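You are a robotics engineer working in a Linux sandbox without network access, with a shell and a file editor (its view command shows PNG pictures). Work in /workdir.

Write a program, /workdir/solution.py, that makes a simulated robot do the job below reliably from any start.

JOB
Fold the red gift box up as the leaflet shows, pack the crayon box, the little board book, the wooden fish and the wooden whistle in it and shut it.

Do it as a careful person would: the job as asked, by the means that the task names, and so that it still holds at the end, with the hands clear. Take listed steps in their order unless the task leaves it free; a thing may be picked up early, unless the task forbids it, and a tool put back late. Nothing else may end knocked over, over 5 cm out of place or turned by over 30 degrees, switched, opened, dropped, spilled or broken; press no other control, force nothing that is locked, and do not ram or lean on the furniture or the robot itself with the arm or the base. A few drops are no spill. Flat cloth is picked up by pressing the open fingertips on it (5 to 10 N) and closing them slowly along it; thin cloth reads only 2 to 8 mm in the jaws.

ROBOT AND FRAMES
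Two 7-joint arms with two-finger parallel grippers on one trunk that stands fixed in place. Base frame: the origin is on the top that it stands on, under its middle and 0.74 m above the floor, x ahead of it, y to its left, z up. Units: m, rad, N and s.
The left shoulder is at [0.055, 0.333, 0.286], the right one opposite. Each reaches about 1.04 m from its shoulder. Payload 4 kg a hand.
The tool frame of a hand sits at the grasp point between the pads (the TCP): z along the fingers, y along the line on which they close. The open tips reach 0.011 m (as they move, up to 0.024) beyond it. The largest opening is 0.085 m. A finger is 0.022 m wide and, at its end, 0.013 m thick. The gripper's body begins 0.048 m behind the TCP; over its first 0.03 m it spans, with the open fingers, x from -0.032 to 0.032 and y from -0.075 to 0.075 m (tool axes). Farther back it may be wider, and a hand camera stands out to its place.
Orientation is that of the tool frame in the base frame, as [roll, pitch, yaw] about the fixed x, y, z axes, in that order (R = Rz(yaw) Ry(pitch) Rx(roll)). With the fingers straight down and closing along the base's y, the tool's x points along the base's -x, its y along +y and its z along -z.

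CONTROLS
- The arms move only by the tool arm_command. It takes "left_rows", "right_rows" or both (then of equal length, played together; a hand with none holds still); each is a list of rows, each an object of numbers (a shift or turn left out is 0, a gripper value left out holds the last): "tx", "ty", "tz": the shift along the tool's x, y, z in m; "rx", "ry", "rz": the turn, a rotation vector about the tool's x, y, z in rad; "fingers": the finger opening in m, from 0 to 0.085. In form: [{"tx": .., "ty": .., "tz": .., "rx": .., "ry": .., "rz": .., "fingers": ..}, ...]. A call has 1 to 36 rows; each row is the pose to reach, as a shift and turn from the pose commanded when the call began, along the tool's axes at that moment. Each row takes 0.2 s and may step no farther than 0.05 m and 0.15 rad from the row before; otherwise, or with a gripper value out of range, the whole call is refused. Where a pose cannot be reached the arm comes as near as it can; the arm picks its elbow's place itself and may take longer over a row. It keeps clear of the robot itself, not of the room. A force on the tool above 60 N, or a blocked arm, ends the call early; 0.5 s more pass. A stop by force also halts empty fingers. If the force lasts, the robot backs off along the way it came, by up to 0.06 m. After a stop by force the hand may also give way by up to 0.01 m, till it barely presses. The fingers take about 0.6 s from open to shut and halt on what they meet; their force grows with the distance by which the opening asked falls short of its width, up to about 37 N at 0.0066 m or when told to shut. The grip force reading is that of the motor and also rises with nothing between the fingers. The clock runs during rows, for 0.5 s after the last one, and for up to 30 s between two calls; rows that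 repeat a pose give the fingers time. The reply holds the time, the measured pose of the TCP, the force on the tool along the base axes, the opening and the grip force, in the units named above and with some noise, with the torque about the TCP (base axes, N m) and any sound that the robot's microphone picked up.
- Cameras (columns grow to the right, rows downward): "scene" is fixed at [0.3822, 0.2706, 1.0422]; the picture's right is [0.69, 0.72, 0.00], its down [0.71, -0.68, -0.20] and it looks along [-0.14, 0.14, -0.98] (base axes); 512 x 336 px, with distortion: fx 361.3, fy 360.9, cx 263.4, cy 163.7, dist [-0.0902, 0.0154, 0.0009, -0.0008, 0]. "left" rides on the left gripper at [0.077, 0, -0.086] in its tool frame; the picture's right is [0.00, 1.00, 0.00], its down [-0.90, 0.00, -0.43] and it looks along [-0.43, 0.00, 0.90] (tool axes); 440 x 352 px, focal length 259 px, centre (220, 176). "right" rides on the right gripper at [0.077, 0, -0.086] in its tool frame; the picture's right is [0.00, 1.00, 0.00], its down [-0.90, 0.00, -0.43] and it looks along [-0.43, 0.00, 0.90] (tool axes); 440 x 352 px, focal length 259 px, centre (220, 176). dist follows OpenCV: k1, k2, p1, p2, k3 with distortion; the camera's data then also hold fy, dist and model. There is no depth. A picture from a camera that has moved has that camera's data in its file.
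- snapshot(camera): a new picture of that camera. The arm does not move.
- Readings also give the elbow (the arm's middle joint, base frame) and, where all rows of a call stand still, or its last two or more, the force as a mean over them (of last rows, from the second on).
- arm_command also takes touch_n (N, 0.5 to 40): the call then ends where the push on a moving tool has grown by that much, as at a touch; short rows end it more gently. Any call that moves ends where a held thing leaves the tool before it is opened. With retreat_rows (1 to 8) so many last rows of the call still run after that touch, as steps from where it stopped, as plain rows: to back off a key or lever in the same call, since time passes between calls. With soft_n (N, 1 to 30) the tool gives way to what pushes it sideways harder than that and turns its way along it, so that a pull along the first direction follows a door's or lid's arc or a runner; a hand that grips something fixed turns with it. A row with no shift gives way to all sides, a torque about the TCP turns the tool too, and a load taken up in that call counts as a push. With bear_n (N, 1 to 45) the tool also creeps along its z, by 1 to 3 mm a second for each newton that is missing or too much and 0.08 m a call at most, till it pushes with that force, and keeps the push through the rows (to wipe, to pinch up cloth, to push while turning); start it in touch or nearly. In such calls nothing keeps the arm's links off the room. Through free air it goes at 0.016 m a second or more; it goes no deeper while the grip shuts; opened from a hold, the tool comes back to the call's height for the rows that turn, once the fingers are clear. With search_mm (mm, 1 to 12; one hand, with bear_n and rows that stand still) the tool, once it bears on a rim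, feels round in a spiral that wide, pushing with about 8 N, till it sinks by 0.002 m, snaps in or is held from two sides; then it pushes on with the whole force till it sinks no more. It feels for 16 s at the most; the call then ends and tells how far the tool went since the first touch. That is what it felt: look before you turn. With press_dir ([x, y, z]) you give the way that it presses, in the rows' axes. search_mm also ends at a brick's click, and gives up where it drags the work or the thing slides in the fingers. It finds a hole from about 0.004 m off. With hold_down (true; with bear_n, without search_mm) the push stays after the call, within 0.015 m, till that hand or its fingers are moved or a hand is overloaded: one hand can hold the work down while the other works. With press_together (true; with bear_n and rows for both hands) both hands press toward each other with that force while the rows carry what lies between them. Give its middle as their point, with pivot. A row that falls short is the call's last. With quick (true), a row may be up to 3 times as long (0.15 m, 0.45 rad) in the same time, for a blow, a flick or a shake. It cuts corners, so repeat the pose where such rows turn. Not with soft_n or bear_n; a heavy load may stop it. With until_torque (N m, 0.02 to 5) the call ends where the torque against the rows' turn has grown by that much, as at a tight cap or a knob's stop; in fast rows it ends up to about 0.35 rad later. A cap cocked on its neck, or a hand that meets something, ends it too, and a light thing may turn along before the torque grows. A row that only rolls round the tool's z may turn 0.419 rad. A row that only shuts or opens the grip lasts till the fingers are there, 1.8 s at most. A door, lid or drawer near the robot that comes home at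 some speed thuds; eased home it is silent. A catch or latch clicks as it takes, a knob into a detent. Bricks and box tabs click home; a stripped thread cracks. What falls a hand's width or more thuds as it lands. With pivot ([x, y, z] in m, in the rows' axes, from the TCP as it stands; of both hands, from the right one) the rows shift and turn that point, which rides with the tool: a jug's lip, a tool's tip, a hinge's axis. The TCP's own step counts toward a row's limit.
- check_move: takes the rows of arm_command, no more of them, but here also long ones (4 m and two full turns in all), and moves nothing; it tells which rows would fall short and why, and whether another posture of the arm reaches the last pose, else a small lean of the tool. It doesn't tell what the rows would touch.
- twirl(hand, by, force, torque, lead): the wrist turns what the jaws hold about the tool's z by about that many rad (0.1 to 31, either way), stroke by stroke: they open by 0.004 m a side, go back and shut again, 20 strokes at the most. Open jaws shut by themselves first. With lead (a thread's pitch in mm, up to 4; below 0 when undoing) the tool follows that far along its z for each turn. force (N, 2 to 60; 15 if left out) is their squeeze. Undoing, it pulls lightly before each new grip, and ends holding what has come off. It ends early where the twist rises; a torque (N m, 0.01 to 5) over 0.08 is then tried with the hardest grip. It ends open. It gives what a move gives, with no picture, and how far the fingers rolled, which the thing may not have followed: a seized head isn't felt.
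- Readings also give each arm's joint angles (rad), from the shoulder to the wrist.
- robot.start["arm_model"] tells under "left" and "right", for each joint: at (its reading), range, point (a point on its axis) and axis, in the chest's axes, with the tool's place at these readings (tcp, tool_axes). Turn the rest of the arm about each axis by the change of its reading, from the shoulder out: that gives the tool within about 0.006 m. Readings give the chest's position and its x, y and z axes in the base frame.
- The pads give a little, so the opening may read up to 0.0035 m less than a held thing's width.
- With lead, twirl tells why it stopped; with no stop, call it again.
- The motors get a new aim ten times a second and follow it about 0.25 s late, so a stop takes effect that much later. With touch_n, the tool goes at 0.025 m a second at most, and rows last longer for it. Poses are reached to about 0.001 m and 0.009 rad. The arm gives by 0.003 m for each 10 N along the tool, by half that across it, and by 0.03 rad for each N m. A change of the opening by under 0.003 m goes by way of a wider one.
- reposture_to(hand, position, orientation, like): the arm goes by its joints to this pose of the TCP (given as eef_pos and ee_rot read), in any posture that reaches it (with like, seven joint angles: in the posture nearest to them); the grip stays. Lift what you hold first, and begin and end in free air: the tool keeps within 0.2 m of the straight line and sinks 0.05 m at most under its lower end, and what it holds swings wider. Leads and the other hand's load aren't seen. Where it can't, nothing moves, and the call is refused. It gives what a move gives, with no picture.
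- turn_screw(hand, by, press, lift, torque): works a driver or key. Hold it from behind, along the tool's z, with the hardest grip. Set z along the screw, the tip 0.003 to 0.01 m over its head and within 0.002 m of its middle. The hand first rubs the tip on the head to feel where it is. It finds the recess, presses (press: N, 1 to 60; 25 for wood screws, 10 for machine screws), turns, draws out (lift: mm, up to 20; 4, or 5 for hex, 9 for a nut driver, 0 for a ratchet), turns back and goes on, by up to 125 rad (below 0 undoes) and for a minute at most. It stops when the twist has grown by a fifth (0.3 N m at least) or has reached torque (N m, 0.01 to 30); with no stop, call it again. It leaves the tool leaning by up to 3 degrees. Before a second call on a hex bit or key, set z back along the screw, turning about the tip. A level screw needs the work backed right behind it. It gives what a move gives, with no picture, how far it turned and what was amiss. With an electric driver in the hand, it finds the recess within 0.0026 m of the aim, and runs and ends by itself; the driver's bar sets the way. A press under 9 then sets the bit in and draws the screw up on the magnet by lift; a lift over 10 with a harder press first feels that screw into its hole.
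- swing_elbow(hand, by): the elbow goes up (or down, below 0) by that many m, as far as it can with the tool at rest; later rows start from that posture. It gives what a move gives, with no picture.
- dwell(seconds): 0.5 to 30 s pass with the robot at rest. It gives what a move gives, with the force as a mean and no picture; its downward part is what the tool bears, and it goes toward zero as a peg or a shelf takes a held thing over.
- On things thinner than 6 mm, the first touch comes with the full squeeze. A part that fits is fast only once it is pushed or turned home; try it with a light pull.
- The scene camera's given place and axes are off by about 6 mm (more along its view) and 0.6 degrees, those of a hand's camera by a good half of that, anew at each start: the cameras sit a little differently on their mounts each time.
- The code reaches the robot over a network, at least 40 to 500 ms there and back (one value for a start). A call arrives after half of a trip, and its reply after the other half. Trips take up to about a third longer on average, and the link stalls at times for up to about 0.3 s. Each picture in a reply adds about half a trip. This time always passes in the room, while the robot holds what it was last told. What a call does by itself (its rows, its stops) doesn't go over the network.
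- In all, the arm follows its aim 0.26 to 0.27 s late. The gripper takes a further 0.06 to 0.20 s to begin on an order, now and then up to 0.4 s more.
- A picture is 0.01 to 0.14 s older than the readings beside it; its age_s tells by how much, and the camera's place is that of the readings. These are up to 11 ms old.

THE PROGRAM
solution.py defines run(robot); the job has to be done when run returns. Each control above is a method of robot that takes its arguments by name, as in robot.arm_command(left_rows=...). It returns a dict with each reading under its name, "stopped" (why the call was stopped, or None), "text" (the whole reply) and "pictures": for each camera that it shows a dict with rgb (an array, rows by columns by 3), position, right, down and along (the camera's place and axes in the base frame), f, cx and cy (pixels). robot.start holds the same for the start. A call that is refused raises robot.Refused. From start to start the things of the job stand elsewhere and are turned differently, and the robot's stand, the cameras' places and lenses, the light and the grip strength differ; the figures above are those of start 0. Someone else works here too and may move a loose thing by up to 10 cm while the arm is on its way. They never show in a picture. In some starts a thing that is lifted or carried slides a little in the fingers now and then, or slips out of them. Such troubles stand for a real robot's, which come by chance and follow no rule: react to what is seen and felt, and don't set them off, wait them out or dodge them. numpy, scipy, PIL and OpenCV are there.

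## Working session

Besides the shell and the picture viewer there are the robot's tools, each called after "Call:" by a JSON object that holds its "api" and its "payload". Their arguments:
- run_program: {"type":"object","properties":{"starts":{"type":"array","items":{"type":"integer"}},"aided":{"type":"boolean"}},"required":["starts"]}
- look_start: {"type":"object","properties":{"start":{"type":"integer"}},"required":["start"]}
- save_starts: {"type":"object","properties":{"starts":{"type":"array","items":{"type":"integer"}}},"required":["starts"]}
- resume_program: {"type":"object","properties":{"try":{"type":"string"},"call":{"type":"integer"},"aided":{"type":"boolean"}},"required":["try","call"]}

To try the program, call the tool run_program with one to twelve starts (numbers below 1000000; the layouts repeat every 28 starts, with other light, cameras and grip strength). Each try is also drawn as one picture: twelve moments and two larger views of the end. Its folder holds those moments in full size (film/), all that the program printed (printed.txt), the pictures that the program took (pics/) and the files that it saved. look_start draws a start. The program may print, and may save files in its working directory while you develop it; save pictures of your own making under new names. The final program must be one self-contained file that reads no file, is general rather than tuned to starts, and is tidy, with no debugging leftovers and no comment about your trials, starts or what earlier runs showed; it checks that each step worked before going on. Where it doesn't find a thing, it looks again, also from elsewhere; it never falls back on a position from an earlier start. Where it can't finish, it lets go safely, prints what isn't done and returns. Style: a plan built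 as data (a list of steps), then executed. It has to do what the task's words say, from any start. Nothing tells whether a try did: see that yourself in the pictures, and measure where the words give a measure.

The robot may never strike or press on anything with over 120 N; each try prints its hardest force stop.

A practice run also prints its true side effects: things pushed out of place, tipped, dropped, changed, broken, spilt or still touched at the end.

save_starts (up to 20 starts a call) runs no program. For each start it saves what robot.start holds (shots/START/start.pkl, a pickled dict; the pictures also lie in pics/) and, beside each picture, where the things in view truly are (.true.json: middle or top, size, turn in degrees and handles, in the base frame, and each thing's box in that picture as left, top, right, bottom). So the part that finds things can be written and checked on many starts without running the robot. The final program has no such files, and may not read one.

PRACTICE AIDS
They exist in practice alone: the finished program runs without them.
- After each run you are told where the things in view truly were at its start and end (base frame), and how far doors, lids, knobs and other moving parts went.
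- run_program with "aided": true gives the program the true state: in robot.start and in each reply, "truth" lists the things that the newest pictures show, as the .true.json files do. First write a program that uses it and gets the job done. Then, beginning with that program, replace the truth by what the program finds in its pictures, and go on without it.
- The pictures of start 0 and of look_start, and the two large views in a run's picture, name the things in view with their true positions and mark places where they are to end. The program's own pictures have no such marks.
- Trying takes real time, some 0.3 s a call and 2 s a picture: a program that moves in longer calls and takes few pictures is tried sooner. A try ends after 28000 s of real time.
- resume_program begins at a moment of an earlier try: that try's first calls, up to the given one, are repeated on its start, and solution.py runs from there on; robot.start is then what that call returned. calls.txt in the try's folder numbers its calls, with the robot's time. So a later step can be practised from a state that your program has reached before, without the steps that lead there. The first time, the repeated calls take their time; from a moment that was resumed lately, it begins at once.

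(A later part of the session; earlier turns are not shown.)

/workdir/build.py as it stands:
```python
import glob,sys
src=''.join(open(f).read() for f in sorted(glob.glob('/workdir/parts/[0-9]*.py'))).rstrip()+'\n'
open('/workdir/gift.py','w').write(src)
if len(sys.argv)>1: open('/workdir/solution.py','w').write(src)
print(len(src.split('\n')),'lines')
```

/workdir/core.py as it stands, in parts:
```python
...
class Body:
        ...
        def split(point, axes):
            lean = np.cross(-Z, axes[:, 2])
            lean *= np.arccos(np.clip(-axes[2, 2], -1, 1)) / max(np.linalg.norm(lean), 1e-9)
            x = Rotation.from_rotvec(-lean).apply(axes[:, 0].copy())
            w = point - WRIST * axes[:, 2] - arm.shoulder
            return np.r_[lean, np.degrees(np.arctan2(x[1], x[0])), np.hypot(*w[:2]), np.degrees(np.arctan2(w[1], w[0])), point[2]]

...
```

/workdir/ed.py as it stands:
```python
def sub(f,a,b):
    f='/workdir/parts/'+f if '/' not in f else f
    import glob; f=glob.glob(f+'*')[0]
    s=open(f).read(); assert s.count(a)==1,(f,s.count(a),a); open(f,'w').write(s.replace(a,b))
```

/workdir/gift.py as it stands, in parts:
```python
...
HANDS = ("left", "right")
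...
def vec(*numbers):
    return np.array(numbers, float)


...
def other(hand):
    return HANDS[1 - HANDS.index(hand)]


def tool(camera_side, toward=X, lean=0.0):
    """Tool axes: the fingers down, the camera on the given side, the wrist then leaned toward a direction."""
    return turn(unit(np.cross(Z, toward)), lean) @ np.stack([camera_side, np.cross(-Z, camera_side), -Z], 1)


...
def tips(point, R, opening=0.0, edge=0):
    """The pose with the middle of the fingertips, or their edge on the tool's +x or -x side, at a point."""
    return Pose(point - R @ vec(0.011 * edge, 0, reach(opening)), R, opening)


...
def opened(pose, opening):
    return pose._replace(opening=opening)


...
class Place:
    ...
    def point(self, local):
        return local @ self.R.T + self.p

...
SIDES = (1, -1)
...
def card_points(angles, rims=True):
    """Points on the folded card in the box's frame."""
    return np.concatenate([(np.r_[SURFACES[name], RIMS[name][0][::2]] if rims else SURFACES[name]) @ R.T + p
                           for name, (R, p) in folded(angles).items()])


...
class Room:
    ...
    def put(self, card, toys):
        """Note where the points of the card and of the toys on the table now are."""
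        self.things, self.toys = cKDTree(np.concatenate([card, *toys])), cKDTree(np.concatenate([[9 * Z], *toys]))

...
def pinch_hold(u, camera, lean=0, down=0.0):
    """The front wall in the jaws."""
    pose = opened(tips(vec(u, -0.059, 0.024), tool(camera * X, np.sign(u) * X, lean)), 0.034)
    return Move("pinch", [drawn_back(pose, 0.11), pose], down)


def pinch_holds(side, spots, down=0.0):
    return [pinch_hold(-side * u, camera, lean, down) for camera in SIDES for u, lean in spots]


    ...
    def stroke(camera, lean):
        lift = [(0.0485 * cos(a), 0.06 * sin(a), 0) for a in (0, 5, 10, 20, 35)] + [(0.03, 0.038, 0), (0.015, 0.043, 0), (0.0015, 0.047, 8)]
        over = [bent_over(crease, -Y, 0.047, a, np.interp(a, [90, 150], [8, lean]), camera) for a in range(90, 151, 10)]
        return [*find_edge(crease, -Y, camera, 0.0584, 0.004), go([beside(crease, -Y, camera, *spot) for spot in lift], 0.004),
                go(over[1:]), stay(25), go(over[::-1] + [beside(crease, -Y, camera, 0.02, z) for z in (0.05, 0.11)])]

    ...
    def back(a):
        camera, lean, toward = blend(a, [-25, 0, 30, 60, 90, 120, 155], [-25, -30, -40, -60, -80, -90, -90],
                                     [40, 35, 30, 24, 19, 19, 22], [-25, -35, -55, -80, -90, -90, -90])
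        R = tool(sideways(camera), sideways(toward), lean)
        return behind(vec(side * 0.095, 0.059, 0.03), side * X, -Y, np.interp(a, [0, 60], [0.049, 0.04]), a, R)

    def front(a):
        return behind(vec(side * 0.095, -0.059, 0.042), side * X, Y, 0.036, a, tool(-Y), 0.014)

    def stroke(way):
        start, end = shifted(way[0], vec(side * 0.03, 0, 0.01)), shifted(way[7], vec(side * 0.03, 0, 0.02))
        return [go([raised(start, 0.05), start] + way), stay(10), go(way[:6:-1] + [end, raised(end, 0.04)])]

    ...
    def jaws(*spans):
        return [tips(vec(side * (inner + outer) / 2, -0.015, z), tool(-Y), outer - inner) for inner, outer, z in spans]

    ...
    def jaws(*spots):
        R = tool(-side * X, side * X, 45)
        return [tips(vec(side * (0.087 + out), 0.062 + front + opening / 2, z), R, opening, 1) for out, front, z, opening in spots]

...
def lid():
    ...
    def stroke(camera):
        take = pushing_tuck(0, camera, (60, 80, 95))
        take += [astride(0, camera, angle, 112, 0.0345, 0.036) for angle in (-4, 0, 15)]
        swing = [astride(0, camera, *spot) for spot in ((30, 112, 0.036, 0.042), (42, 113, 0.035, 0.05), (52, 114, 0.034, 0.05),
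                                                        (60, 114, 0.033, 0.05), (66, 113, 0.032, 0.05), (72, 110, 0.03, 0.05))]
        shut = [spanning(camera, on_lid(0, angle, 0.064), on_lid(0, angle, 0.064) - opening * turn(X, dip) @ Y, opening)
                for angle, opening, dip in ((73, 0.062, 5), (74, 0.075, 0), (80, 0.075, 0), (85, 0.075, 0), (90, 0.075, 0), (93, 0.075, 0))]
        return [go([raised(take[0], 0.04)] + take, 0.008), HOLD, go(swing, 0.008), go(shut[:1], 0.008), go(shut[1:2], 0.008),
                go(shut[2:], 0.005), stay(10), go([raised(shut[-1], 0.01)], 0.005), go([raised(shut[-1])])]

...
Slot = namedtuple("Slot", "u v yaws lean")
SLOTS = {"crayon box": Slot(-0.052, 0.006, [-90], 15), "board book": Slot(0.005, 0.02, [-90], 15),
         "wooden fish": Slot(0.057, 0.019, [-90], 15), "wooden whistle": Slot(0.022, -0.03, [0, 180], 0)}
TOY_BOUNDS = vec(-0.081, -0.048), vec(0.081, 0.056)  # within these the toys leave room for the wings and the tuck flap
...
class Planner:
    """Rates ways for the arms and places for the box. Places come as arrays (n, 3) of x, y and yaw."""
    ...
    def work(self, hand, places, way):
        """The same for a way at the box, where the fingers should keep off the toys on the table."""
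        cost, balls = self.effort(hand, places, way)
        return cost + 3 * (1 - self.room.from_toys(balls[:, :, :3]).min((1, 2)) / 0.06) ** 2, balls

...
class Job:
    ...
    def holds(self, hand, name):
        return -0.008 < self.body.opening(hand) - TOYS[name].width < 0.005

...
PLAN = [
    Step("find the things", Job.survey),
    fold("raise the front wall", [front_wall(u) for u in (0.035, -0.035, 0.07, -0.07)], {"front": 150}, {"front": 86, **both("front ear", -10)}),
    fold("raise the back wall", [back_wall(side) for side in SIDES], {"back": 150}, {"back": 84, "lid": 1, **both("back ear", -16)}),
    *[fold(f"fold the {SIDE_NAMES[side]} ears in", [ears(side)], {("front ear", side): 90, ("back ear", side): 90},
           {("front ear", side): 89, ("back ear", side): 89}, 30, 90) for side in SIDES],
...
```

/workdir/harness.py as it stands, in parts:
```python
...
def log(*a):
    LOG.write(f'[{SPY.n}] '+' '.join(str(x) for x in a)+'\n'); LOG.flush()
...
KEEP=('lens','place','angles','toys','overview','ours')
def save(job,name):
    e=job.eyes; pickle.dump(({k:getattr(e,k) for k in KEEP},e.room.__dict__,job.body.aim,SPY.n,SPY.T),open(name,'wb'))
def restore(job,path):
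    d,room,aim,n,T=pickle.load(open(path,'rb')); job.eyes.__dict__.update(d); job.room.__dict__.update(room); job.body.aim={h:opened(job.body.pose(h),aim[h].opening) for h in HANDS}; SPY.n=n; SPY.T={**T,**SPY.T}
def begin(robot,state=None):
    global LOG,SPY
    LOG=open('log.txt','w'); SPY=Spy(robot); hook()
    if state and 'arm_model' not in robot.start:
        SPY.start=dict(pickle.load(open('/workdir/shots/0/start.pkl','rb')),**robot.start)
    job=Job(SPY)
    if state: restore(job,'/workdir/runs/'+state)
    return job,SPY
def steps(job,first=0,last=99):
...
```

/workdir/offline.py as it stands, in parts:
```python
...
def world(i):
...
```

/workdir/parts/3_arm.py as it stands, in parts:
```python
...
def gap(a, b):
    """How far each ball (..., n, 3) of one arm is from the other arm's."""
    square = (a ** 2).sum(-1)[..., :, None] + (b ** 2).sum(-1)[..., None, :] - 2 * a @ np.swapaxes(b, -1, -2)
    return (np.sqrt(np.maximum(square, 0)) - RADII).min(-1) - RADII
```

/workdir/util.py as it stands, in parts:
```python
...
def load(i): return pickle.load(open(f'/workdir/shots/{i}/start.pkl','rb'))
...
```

```bash
cd /workdir && cat parts/8_planner.py; cat ed.py
```

```text
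# ------------------------------------------------------------------------------------------------ planning
NEVER = 100.0  # the cost of what cannot be done
POST_RADIUS = 0.055
CAMERA, SIGHT = vec(0.077, 0, -0.086), vec(-sin(16.5), 0, cos(16.5))  # the line of sight passes well above the fingers
SLIDE_GRIPS = [(hand, pinch_hold(u, camera)) for hand in HANDS for u in (0.035, -0.035) for camera in SIDES]
DRAG_GRIPS = [(hand, press_hold(0 * Z, heading(a), heading(a), lean, None)) for hand in HANDS for a in range(0, 360, 60) for lean in (0, 25)]
Folding = namedtuple("Folding", "worker hold strokes")
Packing = namedtuple("Packing", "hand grasp way")


def penalty(value, least, wanted):
    """Nothing from the value wanted up, 1 at the least that will do, and more than NEVER below that."""
    lack = np.maximum(wanted - value, 0) / (wanted - least)
    return NEVER * (lack > 1) + np.minimum(lack, 3) ** 2


def amid(obstacles, balls):
    """The cost of how near an arm, but for its fingers, comes to some points and to the table."""
    distance = np.minimum(obstacles.query(balls[:, :, 3:], distance_upper_bound=0.1)[0], balls[:, :, 3:, 2])
    return penalty((distance - RADII[3:]).min((1, 2)), -0.003, 0.02)


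def view(height, lean, distance):
    """The pose that shows a point at some height over a frame's middle, from the frame's +x side."""
    R = tool(X, X, lean)
    return Pose(height * Z - R @ (distance * SIGHT + CAMERA), R, OPEN)


def all_round(point, step=15):
    return np.array([(point[0], point[1], yaw) for yaw in range(-180, 180, step)])


class Planner:
    """Rates ways for the arms and places for the box. Places come as arrays (n, 3) of x, y and yaw."""

    def __init__(self, arm, room):
        self.arm, self.room = arm, room

    def effort(self, hand, places, way):
        """How ill a way suits an arm at each place of the way's frame, and the arm's balls along it."""
        P, R = way_at_places(places, thinned(way, 0.03, 0.25))
        slack, balls = self.arm[hand].along(P, R)
        free = np.minimum(self.arm[hand].from_trunk(balls), self.room.from_others(balls) - RADII)
        return penalty(slack.min(1), 0.08, 0.5) + penalty(free.min((1, 2)), 0.004, 0.04), balls

    def work(self, hand, places, way):
        """The same for a way at the box, where the fingers should keep off the toys on the table."""
        cost, balls = self.effort(hand, places, way)
        return cost + 3 * (1 - self.room.from_toys(balls[:, :, :3]).min((1, 2)) / 0.06) ** 2, balls

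    def lying(self, places, states):
        """How ill the card lies at each place while its creases go through some states. The first place will do."""
        def judged(value, least, wanted):
            return penalty(value, min(least, value[0] - 0.002) if len(states) == 1 else least, wanted)

        local = np.concatenate([card_points(angles)[::2] for angles in states])
        points, first = at_places(places, local), len(local) // len(states)
        weight = at_places(places, np.array([card_points(angles, rims=False).mean(0) for angles in states] + [0 * Z]))
        standing = np.concatenate([points[:, local[:, 2] > 0.008, :2], points[:, :1, :2] + 9], 1)
        from_posts = np.min([norm(standing - post[:2]).min(1) for post in self.room.posts], 0) - POST_RADIUS
        overhang = np.maximum(-self.room.inside(points[:, :first]), 0).max(1)
        return (judged(self.room.inside(weight).min(1), 0.035, 0.09) + judged(from_posts, 0.0, 0.03) + 2 * overhang
                + judged(self.room.from_others(points).min(1), 0.008, 0.04)
                + 4 * (1 - self.room.from_toys(points[:, :first]).min(1) / 0.06) ** 3)

    def folding(self, places, methods):
        """At each place, the cost of the best way of doing a fold, and that way."""
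        best, choices = np.full(len(places), np.inf), [None] * len(places)
        for method in methods:
            for worker in HANDS:
                strokes = [[self.stroke(worker, places, stroke) for stroke in variants] for variants in method.strokes]
                for hold in method.holds:
                    cost, holding = self.work(other(worker), places, hold.way)
                    cost += penalty(self.room.inside(at_places(places, hold.way[-1].p[None]))[:, 0], 0.0, 0.04)
                    picks = []
                    for variants in strokes:
                        costs = np.array([cost + alone for alone, _ in variants])
                        for together, (_, balls) in zip(costs, variants):
                            fit = together < np.minimum(best, NEVER)
                            together[fit] += penalty(gap(balls[fit], holding[fit, -1:]).min((1, 2)), 0.011, 0.03)
                        cost = costs.min(0)
                        picks.append(costs.argmin(0))
                    for k in np.flatnonzero(cost < best):
                        best[k] = cost[k]
                        choices[k] = Folding(worker, hold, [variants[pick[k]] for variants, pick in zip(method.strokes, picks)])
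        return best, choices

    def stroke(self, hand, places, stroke):
        """The cost of a stroke, and the arm's balls along that part of it during which the other hand holds."""
        cost, balls = self.work(hand, places, poses_of(stroke))
        for k, move in enumerate(stroke):
            if move.verb == "edge":
                cost += 0.3 * (self.room.inside(at_places(places, move.way[0].p[None]))[:, 0] < 0.015)
            if move.verb == "hold":
                balls = self.effort(hand, places, stroke[k - 1].way[-1:] + poses_of(stroke[k:]))[1]
        return cost, balls

    def taking(self, places, name, obstacles):
        """For each hand and grasp, the cost of taking up a toy at each of some places, amid obstacles."""
        costs = {}
        for grasp in grasps(name):
            way = grasp_way(grasp)
            p, R, opening = way[1]
            fingers = np.array([p + R @ vec(x, side * (opening / 2 + 0.005), reach(opening) - 0.006) for x in (-0.006, 0.006) for side in SIDES])
            for hand in HANDS:
                cost, balls = self.effort(hand, places, way)
                cost += penalty(obstacles.query(at_places(places, fingers))[0].min(1), 0.007, 0.02)
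                costs[hand, grasp] = cost + amid(obstacles, balls)
        return costs

    def drawing(self, toy, name, obstacles):
        """The best way to draw a toy by its top to where it is easily taken up: the cost, hand, way and shift."""
        shifts = np.array([[length * heading(a) for length in np.arange(0, 0.31, 0.03)] for a in range(0, 360, 20)])
        places = (toy.numbers + shifts).reshape(-1, 3)
        points = at_places(places, rim(TOYS[name].outline, 0.015)[0] + 0.008 * Z)
        from_posts = norm(points[:, :, None] - self.room.posts).min((1, 2)) - POST_RADIUS
        track = sum(penalty(value, min(least, value[0] - 0.004), wanted) for value, least, wanted in (
            (self.room.inside(points).min(1), 0.02, 0.05), (from_posts, 0, 0.02), (self.room.from_others(points).min(1), 0.01, 0.04),
            (obstacles.query(points)[0].min(1), 0.004, 0.025)))
        ending = np.min(list(self.taking(places, name, obstacles).values()), 0).reshape(shifts.shape[:2]) + norm(shifts)
        options = []
        for way in (on_toy(heading(a), camera, lean) for a in range(0, 360, 30) for camera in SIDES for lean in (10, 25, 40, 52)):
            for hand in HANDS:
                cost, balls = self.effort(hand, places, way)
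                cost += track + amid(obstacles, balls)
                cost = (np.maximum.accumulate(cost.reshape(ending.shape), 1) * 0.5 + 2 * ending)[:, 1:]
                options.append((cost.min(), hand, toy.way(way), shifts[:, 1:].reshape(-1, 3)[cost.argmin()]))
        return min(options, key=lambda option: option[0])

    def packing(self, places, takings):
        """At each place of the box, the cost of the best way of putting a toy in, and that way."""
        best, choices = np.full(len(places), np.inf), [None] * len(places)
        for (hand, grasp), taking in takings.items():
            for way in slot_ways(grasp):
                cost = taking + self.effort(hand, places, way)[0]
                for k in np.flatnonzero(cost < best):
                    best[k], choices[k] = cost[k], Packing(hand, grasp, way)
        return best, choices

    def viewpoint(self, target, poses, hands, dislike):
        """The hand and the pose from which a point on the table is best seen. dislike rates the sides seen from."""
        options, places = [], all_round(target)
        for pose in poses:
            sight = at_places(places, np.linspace(0, 1, 8)[:, None] * (pose.p + pose.R @ CAMERA))
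            hidden = np.maximum(0.18 - norm(sight[:, :, None, :2] - self.room.posts[:, :2]).min((1, 2)), 0) / 0.09
            for hand in hands:
                cost = self.effort(hand, places, [pose])[0] + hidden ** 2 + dislike(places[:, 2])
                options.append((cost.min(), hand, Place(*places[cost.argmin()]).pose(pose)))
        cost, hand, pose = min(options, key=lambda option: option[0])
        if cost > NEVER:
            raise Failed("no hand can look there")
        return hand, pose

    def resting(self, hand, now, avoid):
        """A pose high over the table, near the present one, in which an arm keeps away from the other's balls."""
        places, options = all_round(self.arm[hand].shoulder), []
        for far in (0.24, 0.32, 0.42):
            pose = Pose(vec(far, 0, 0.34), tool(X), now.opening)
            cost, balls = self.effort(hand, places, [pose])
            cost += 3 * penalty(gap(balls, avoid).min((1, 2)), -0.2, 0.08) ** 0.5 + 0.3 * norm(balls[:, 0, 0] - now.p)
            cost += 0.5 * (1 - cos(places[:, 2]))
            options.append((cost.min(), Place(*places[cost.argmin()]).pose(pose)))
        return min(options, key=lambda option: option[0])[1]

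    def destination(self, place, angles, states, rate):
        """Where the box is best brought for a step: the cost of the step there, and the legs of the way.

        Each leg is a hand, its hold and places. The box is slid by its front wall; flat card is dragged and not turned.
        """
        x, y, yaw = place.numbers
        grips, turns = (SLIDE_GRIPS, np.arange(0, 360, 10)) if angles.get("front", 0) > 60 else (DRAG_GRIPS, vec(0))
        xs, ys = (at + 0.025 * np.arange(np.floor((low - at) / 0.025), (high - at) / 0.025 + 1)
                  for at, low, high in ((x, min(x, 0.1), max(x, 0.55)), (y, min(y, -0.5), max(y, 0.6))))
        lattice = np.stack(np.meshgrid(xs, ys, yaw + turns, indexing="ij"), -1)
        order = np.argsort(norm(lattice - place.numbers).ravel())
        order = order[(self.room.inside(lattice.reshape(-1, 3)[order] * (1, 1, 0)) > 0.03) | (order == order[0])]
        lying = self.lying(lattice.reshape(-1, 3)[order], [angles])
        order, lying = order[lying < NEVER], lying[lying < NEVER]
        places, count = lattice.reshape(-1, 3)[order], len(order)
        graph = self.slide_graph(grips, np.unravel_index(order, lattice.shape[:3]), lattice.shape[:3], places, lying)
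        costs, before = dijkstra(graph, indices=0, return_predecessors=True)
        bound = costs[:count] + lying
        best, goal = NEVER, None
        for part in np.array_split(np.argsort(bound), 1 + count // 250):
            part = part[bound[part] < best]
            if len(part):
                total = costs[part] + self.lying(places[part], states)
                part, total = part[total < best], total[total < best]
            if len(part):
                total += rate(places[part])[0]
                best, goal = min((best, goal), (total.min(), part[total.argmin()]), key=lambda pair: pair[0])
        if goal is None:
            raise Failed("no place for the box suits the arms")
        legs, best = [], best - costs[goal]
        while goal != 0:
            if goal < count:
                legs.insert(0, (*grips[before[goal] // count - 1], []))
            else:
                legs[0][2].insert(0, Place(*places[goal % count]))
            goal = before[goal]
        return best, legs

    def slide_graph(self, grips, cells, shape, places, lying):
        """Nodes for the box at each place: free, and then in each of the grips. Edges for gripping and for sliding."""
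        count = len(places)
        number = np.full(np.add(shape, (1, 1, 0)), -1)
        number[cells] = np.arange(count)
        edges = []
        for layer, (hand, hold) in enumerate(grips, 1):
            cost = self.work(hand, places, hold.way)[0] + lying
            here = np.flatnonzero(cost < NEVER)
            edges += [(here, here + layer * count, (0.15 if hold.verb == "pinch" else 0.3) + 0.1 * cost[here]),
                      (here + layer * count, here, np.full(len(here), 1e-6))]
            for step in np.indices((3, 3, 3)).reshape(3, -1).T - 1:
                there = number[cells[0][here] + step[0], cells[1][here] + step[1], (cells[2][here] + step[2]) % shape[2]]
                free = (there >= 0) & (cost[there] < NEVER) & step.any() & (abs(step[2]) < shape[2])
                edges.append((here[free] + layer * count, there[free] + layer * count, 0.012 * norm(step) * (1 + 3 * cost[there[free]])))
        tails, heads, lengths = (np.concatenate(column) for column in zip(*edges))
        return csr_matrix((lengths, (tails, heads)), shape=((len(grips) + 1) * count,) * 2)


def sub(f,a,b):
    f='/workdir/parts/'+f if '/' not in f else f
    import glob; f=glob.glob(f+'*')[0]
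    s=open(f).read(); assert s.count(a)==1,(f,s.count(a),a); open(f,'w').write(s.replace(a,b))
```

```bash
cd /workdir && python - <<'E'
from ed import sub
sub('7','''def pinch_hold(u, camera, lean=0, down=0.0):
    """The front wall in the jaws."""
    pose = opened(tips(vec(u, -0.059, 0.024), tool(camera * X, np.sign(u) * X, lean)), 0.034)''','''def pinch_hold(u, camera, lean=0, down=0.0, height=0.034):
    """The front wall in the jaws. Unless told otherwise, the fingertips stay above the packed toys."""
    pose = opened(tips(vec(u, -0.059, height), tool(camera * X, np.sign(u) * X, lean)), 0.034)''')
sub('7','''def pinch_holds(side, spots, down=0.0):
    return [pinch_hold(-side * u, camera, lean, down) for camera in SIDES for u, lean in spots]''','''def pinch_holds(side, spots, **more):
    return [pinch_hold(-side * u, camera, lean, **more) for camera in SIDES for u, lean in spots]''')
sub('7','''pinch_holds(side, [(0.06, 0), (0.06, 10)]), [[stroke([back(a) for a in np.linspace(-38, 155, 13)])],
                                                               [stroke([front(a) for a in np.linspace(-35, 155, 13)])]])''','''pinch_holds(side, [(0.06, 0), (0.06, 10)], height=0.024),
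                  [[stroke([back(a) for a in np.linspace(-38, 155, 13)])], [stroke([front(a) for a in np.linspace(-35, 155, 13)])]])''')
sub('7','''pinch_holds(side, [(0.06, 0), (0.06, 10)], 0.002), [[righting''','''pinch_holds(side, [(0.06, 0), (0.06, 10)], down=0.002, height=0.024),
                  [[righting''')
sub('7','''(0.04, 10)], 0.0015),''','''(0.04, 10)], down=0.0015),''')
sub('7','''(0.06, 10)], 0.0015),''','''(0.06, 10)], down=0.0015),''')
E
python build.py; cat solution.py
```

```text
1739 lines
import sys; sys.path.insert(0,'/workdir')
from harness import *
def run(robot):
    job,spy=begin(robot,'056_start24/state_10.pkl'); job.eyes.angles.update(front=90,back=88)
    G.ATTEMPTS=1
    steps(job,11)
```

Call:
{"api": "resume_program", "payload": {"try": "056_start24", "call": 430, "aided": true}}

```text
start 24: the program ran to its end; ended at 1616 s after 134 calls; force stops 0; side effects: none; picture: runs/058_start24/film.png
truly, at the start (base frame, m): red gift box middle [0.237, -0.106, 0.002], turned 101.0 degrees; crayon box middle [0.267, 0.136, 0.009], turned -35.0 degrees; red gift box inside top [0.234, -0.107, 0.003], turned 101.0 degrees; little board book middle [0.087, 0.101, 0.009], turned -121.0 degrees; wooden fish middle [0.274, 0.302, 0.009], turned 110.0 degrees; wooden whistle middle [-0.005, 0.179, 0.009], turned -171.0 degrees; red gift box front wall middle [0.324, -0.089, 0.002], turned to 0.0 degrees (shut 90.0, open 0.0); red gift box left front ear middle [0.347, -0.207, 0.002], turned to -0.0 degrees (shut 90.0, open 0.0); red gift box right front ear middle [0.299, 0.03, 0.002], turned to -0.0 degrees (shut 90.0, open 0.0); red gift box left outer wall middle [0.263, -0.231, 0.002], turned to -0.0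 degrees (shut 90.0, open 0.0); red gift box left wall top middle [0.269, -0.264, 0.002], turned to 0.0 degrees (shut 90.0, open 0.0); red gift box right outer wall middle [0.212, 0.02, 0.002], turned to -0.0 degrees (shut 90.0, open 0.0); red gift box left inner wall middle [0.276, -0.295, 0.002], turned to 0.0 degrees (shut 90.0, open 0.0); red gift box right wall top middle [0.206, 0.052, 0.002], turned to -0.0 degrees (shut 90.0, open 0.0); red gift box back wall middle [0.151, -0.123, 0.002], turned to -0.0 degrees (shut 90.0, open 0.0); red gift box right inner wall middle [0.199, 0.083, 0.002], turned to 0.0 degrees (shut 90.0, open 0.0)
truly, at the end (base frame, m): red gift box middle [0.284, -0.082, 0.002], turned -14.0 degrees; crayon box middle [0.235, -0.068, 0.012], turned 75.0 degrees; red gift box inside top [0.285, -0.079, 0.003], turned -14.0 degrees; little board book middle [0.294, -0.066, 0.012], turned 75.0 degrees; wooden fish middle [0.342, -0.077, 0.012], turned 79.0 degrees; wooden whistle middle [0.285, -0.114, 0.019], turned 166.0 degrees; red gift box tuck flap middle [0.296, -0.035, 0.186], turned to 67.0 degrees (shut 90.0, open 0.0); red gift box left lid wing middle [0.214, -0.016, 0.12], turned to 98.3 degrees (shut 90.0, open 0.0); red gift box lid middle [0.301, -0.016, 0.118], turned to 1.4 degrees (shut 90.0, open 0.0); red gift box right lid wing middle [0.375, -0.057, 0.12], turned to 102.3 degrees (shut 90.0, open 0.0); red gift box left wall top middle [0.192, -0.059, 0.061], turned to 81.0 degrees (shut 90.0, open 0.0); red gift box left inner wall middle [0.195, -0.06, 0.033], turned to 98.2 degrees (shut 90.0, open 0.0); red gift box left outer wall middle [0.189, -0.058, 0.031], turned to 89.6 degrees (shut 90.0, open 0.0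); red gift box front wall middle [0.27, -0.14, 0.031], turned to 90.0 degrees (shut 90.0, open 0.0); red gift box left back ear middle [0.201, -0.025, 0.032], turned to 89.5 degrees (shut 90.0, open 0.0); red gift box right wall top middle [0.376, -0.106, 0.061], turned to 80.7 degrees (shut 90.0, open 0.0)
truly, parts that move: red gift box front wall turns from 90 (shut) to 0 (open) degrees: 0 at the start, 0 to 90.3 on the way, 90 at the end; red gift box left front ear turns from 90 (shut) to 0 (open) degrees: -0 at the start, -0 to 89.5 on the way, 89.5 at the end; red gift box right front ear turns from 90 (shut) to 0 (open) degrees: -0 at the start, -0 to 89.5 on the way, 89.5 at the end; red gift box left outer wall turns from 90 (shut) to 0 (open) degrees: -0 at the start, -0 to 89.6 on the way, 89.6 at the end; red gift box left wall top turns from 90 (shut) to 0 (open) degrees: 0 at the start, 0 to 81 on the way, 81 at the end; red gift box right outer wall turns from 90 (shut) to 0 (open) degrees: -0 at the start, -0 to 89.6 on the way, 89.6 at the end; red gift box left inner wall turns from 90 (shut) to 0 (open) degrees: 0 at the start, 0 to 98.3 on the way, 98.2 at the end; red gift box right wall top turns from 90 (shut) to 0 (open) degrees: -0 at the start, -0 to 80.7 on the way, 80.7 at the end
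Could not shut the lid: no place for the box suits the arms
FAILED at 14 shut the lid
```

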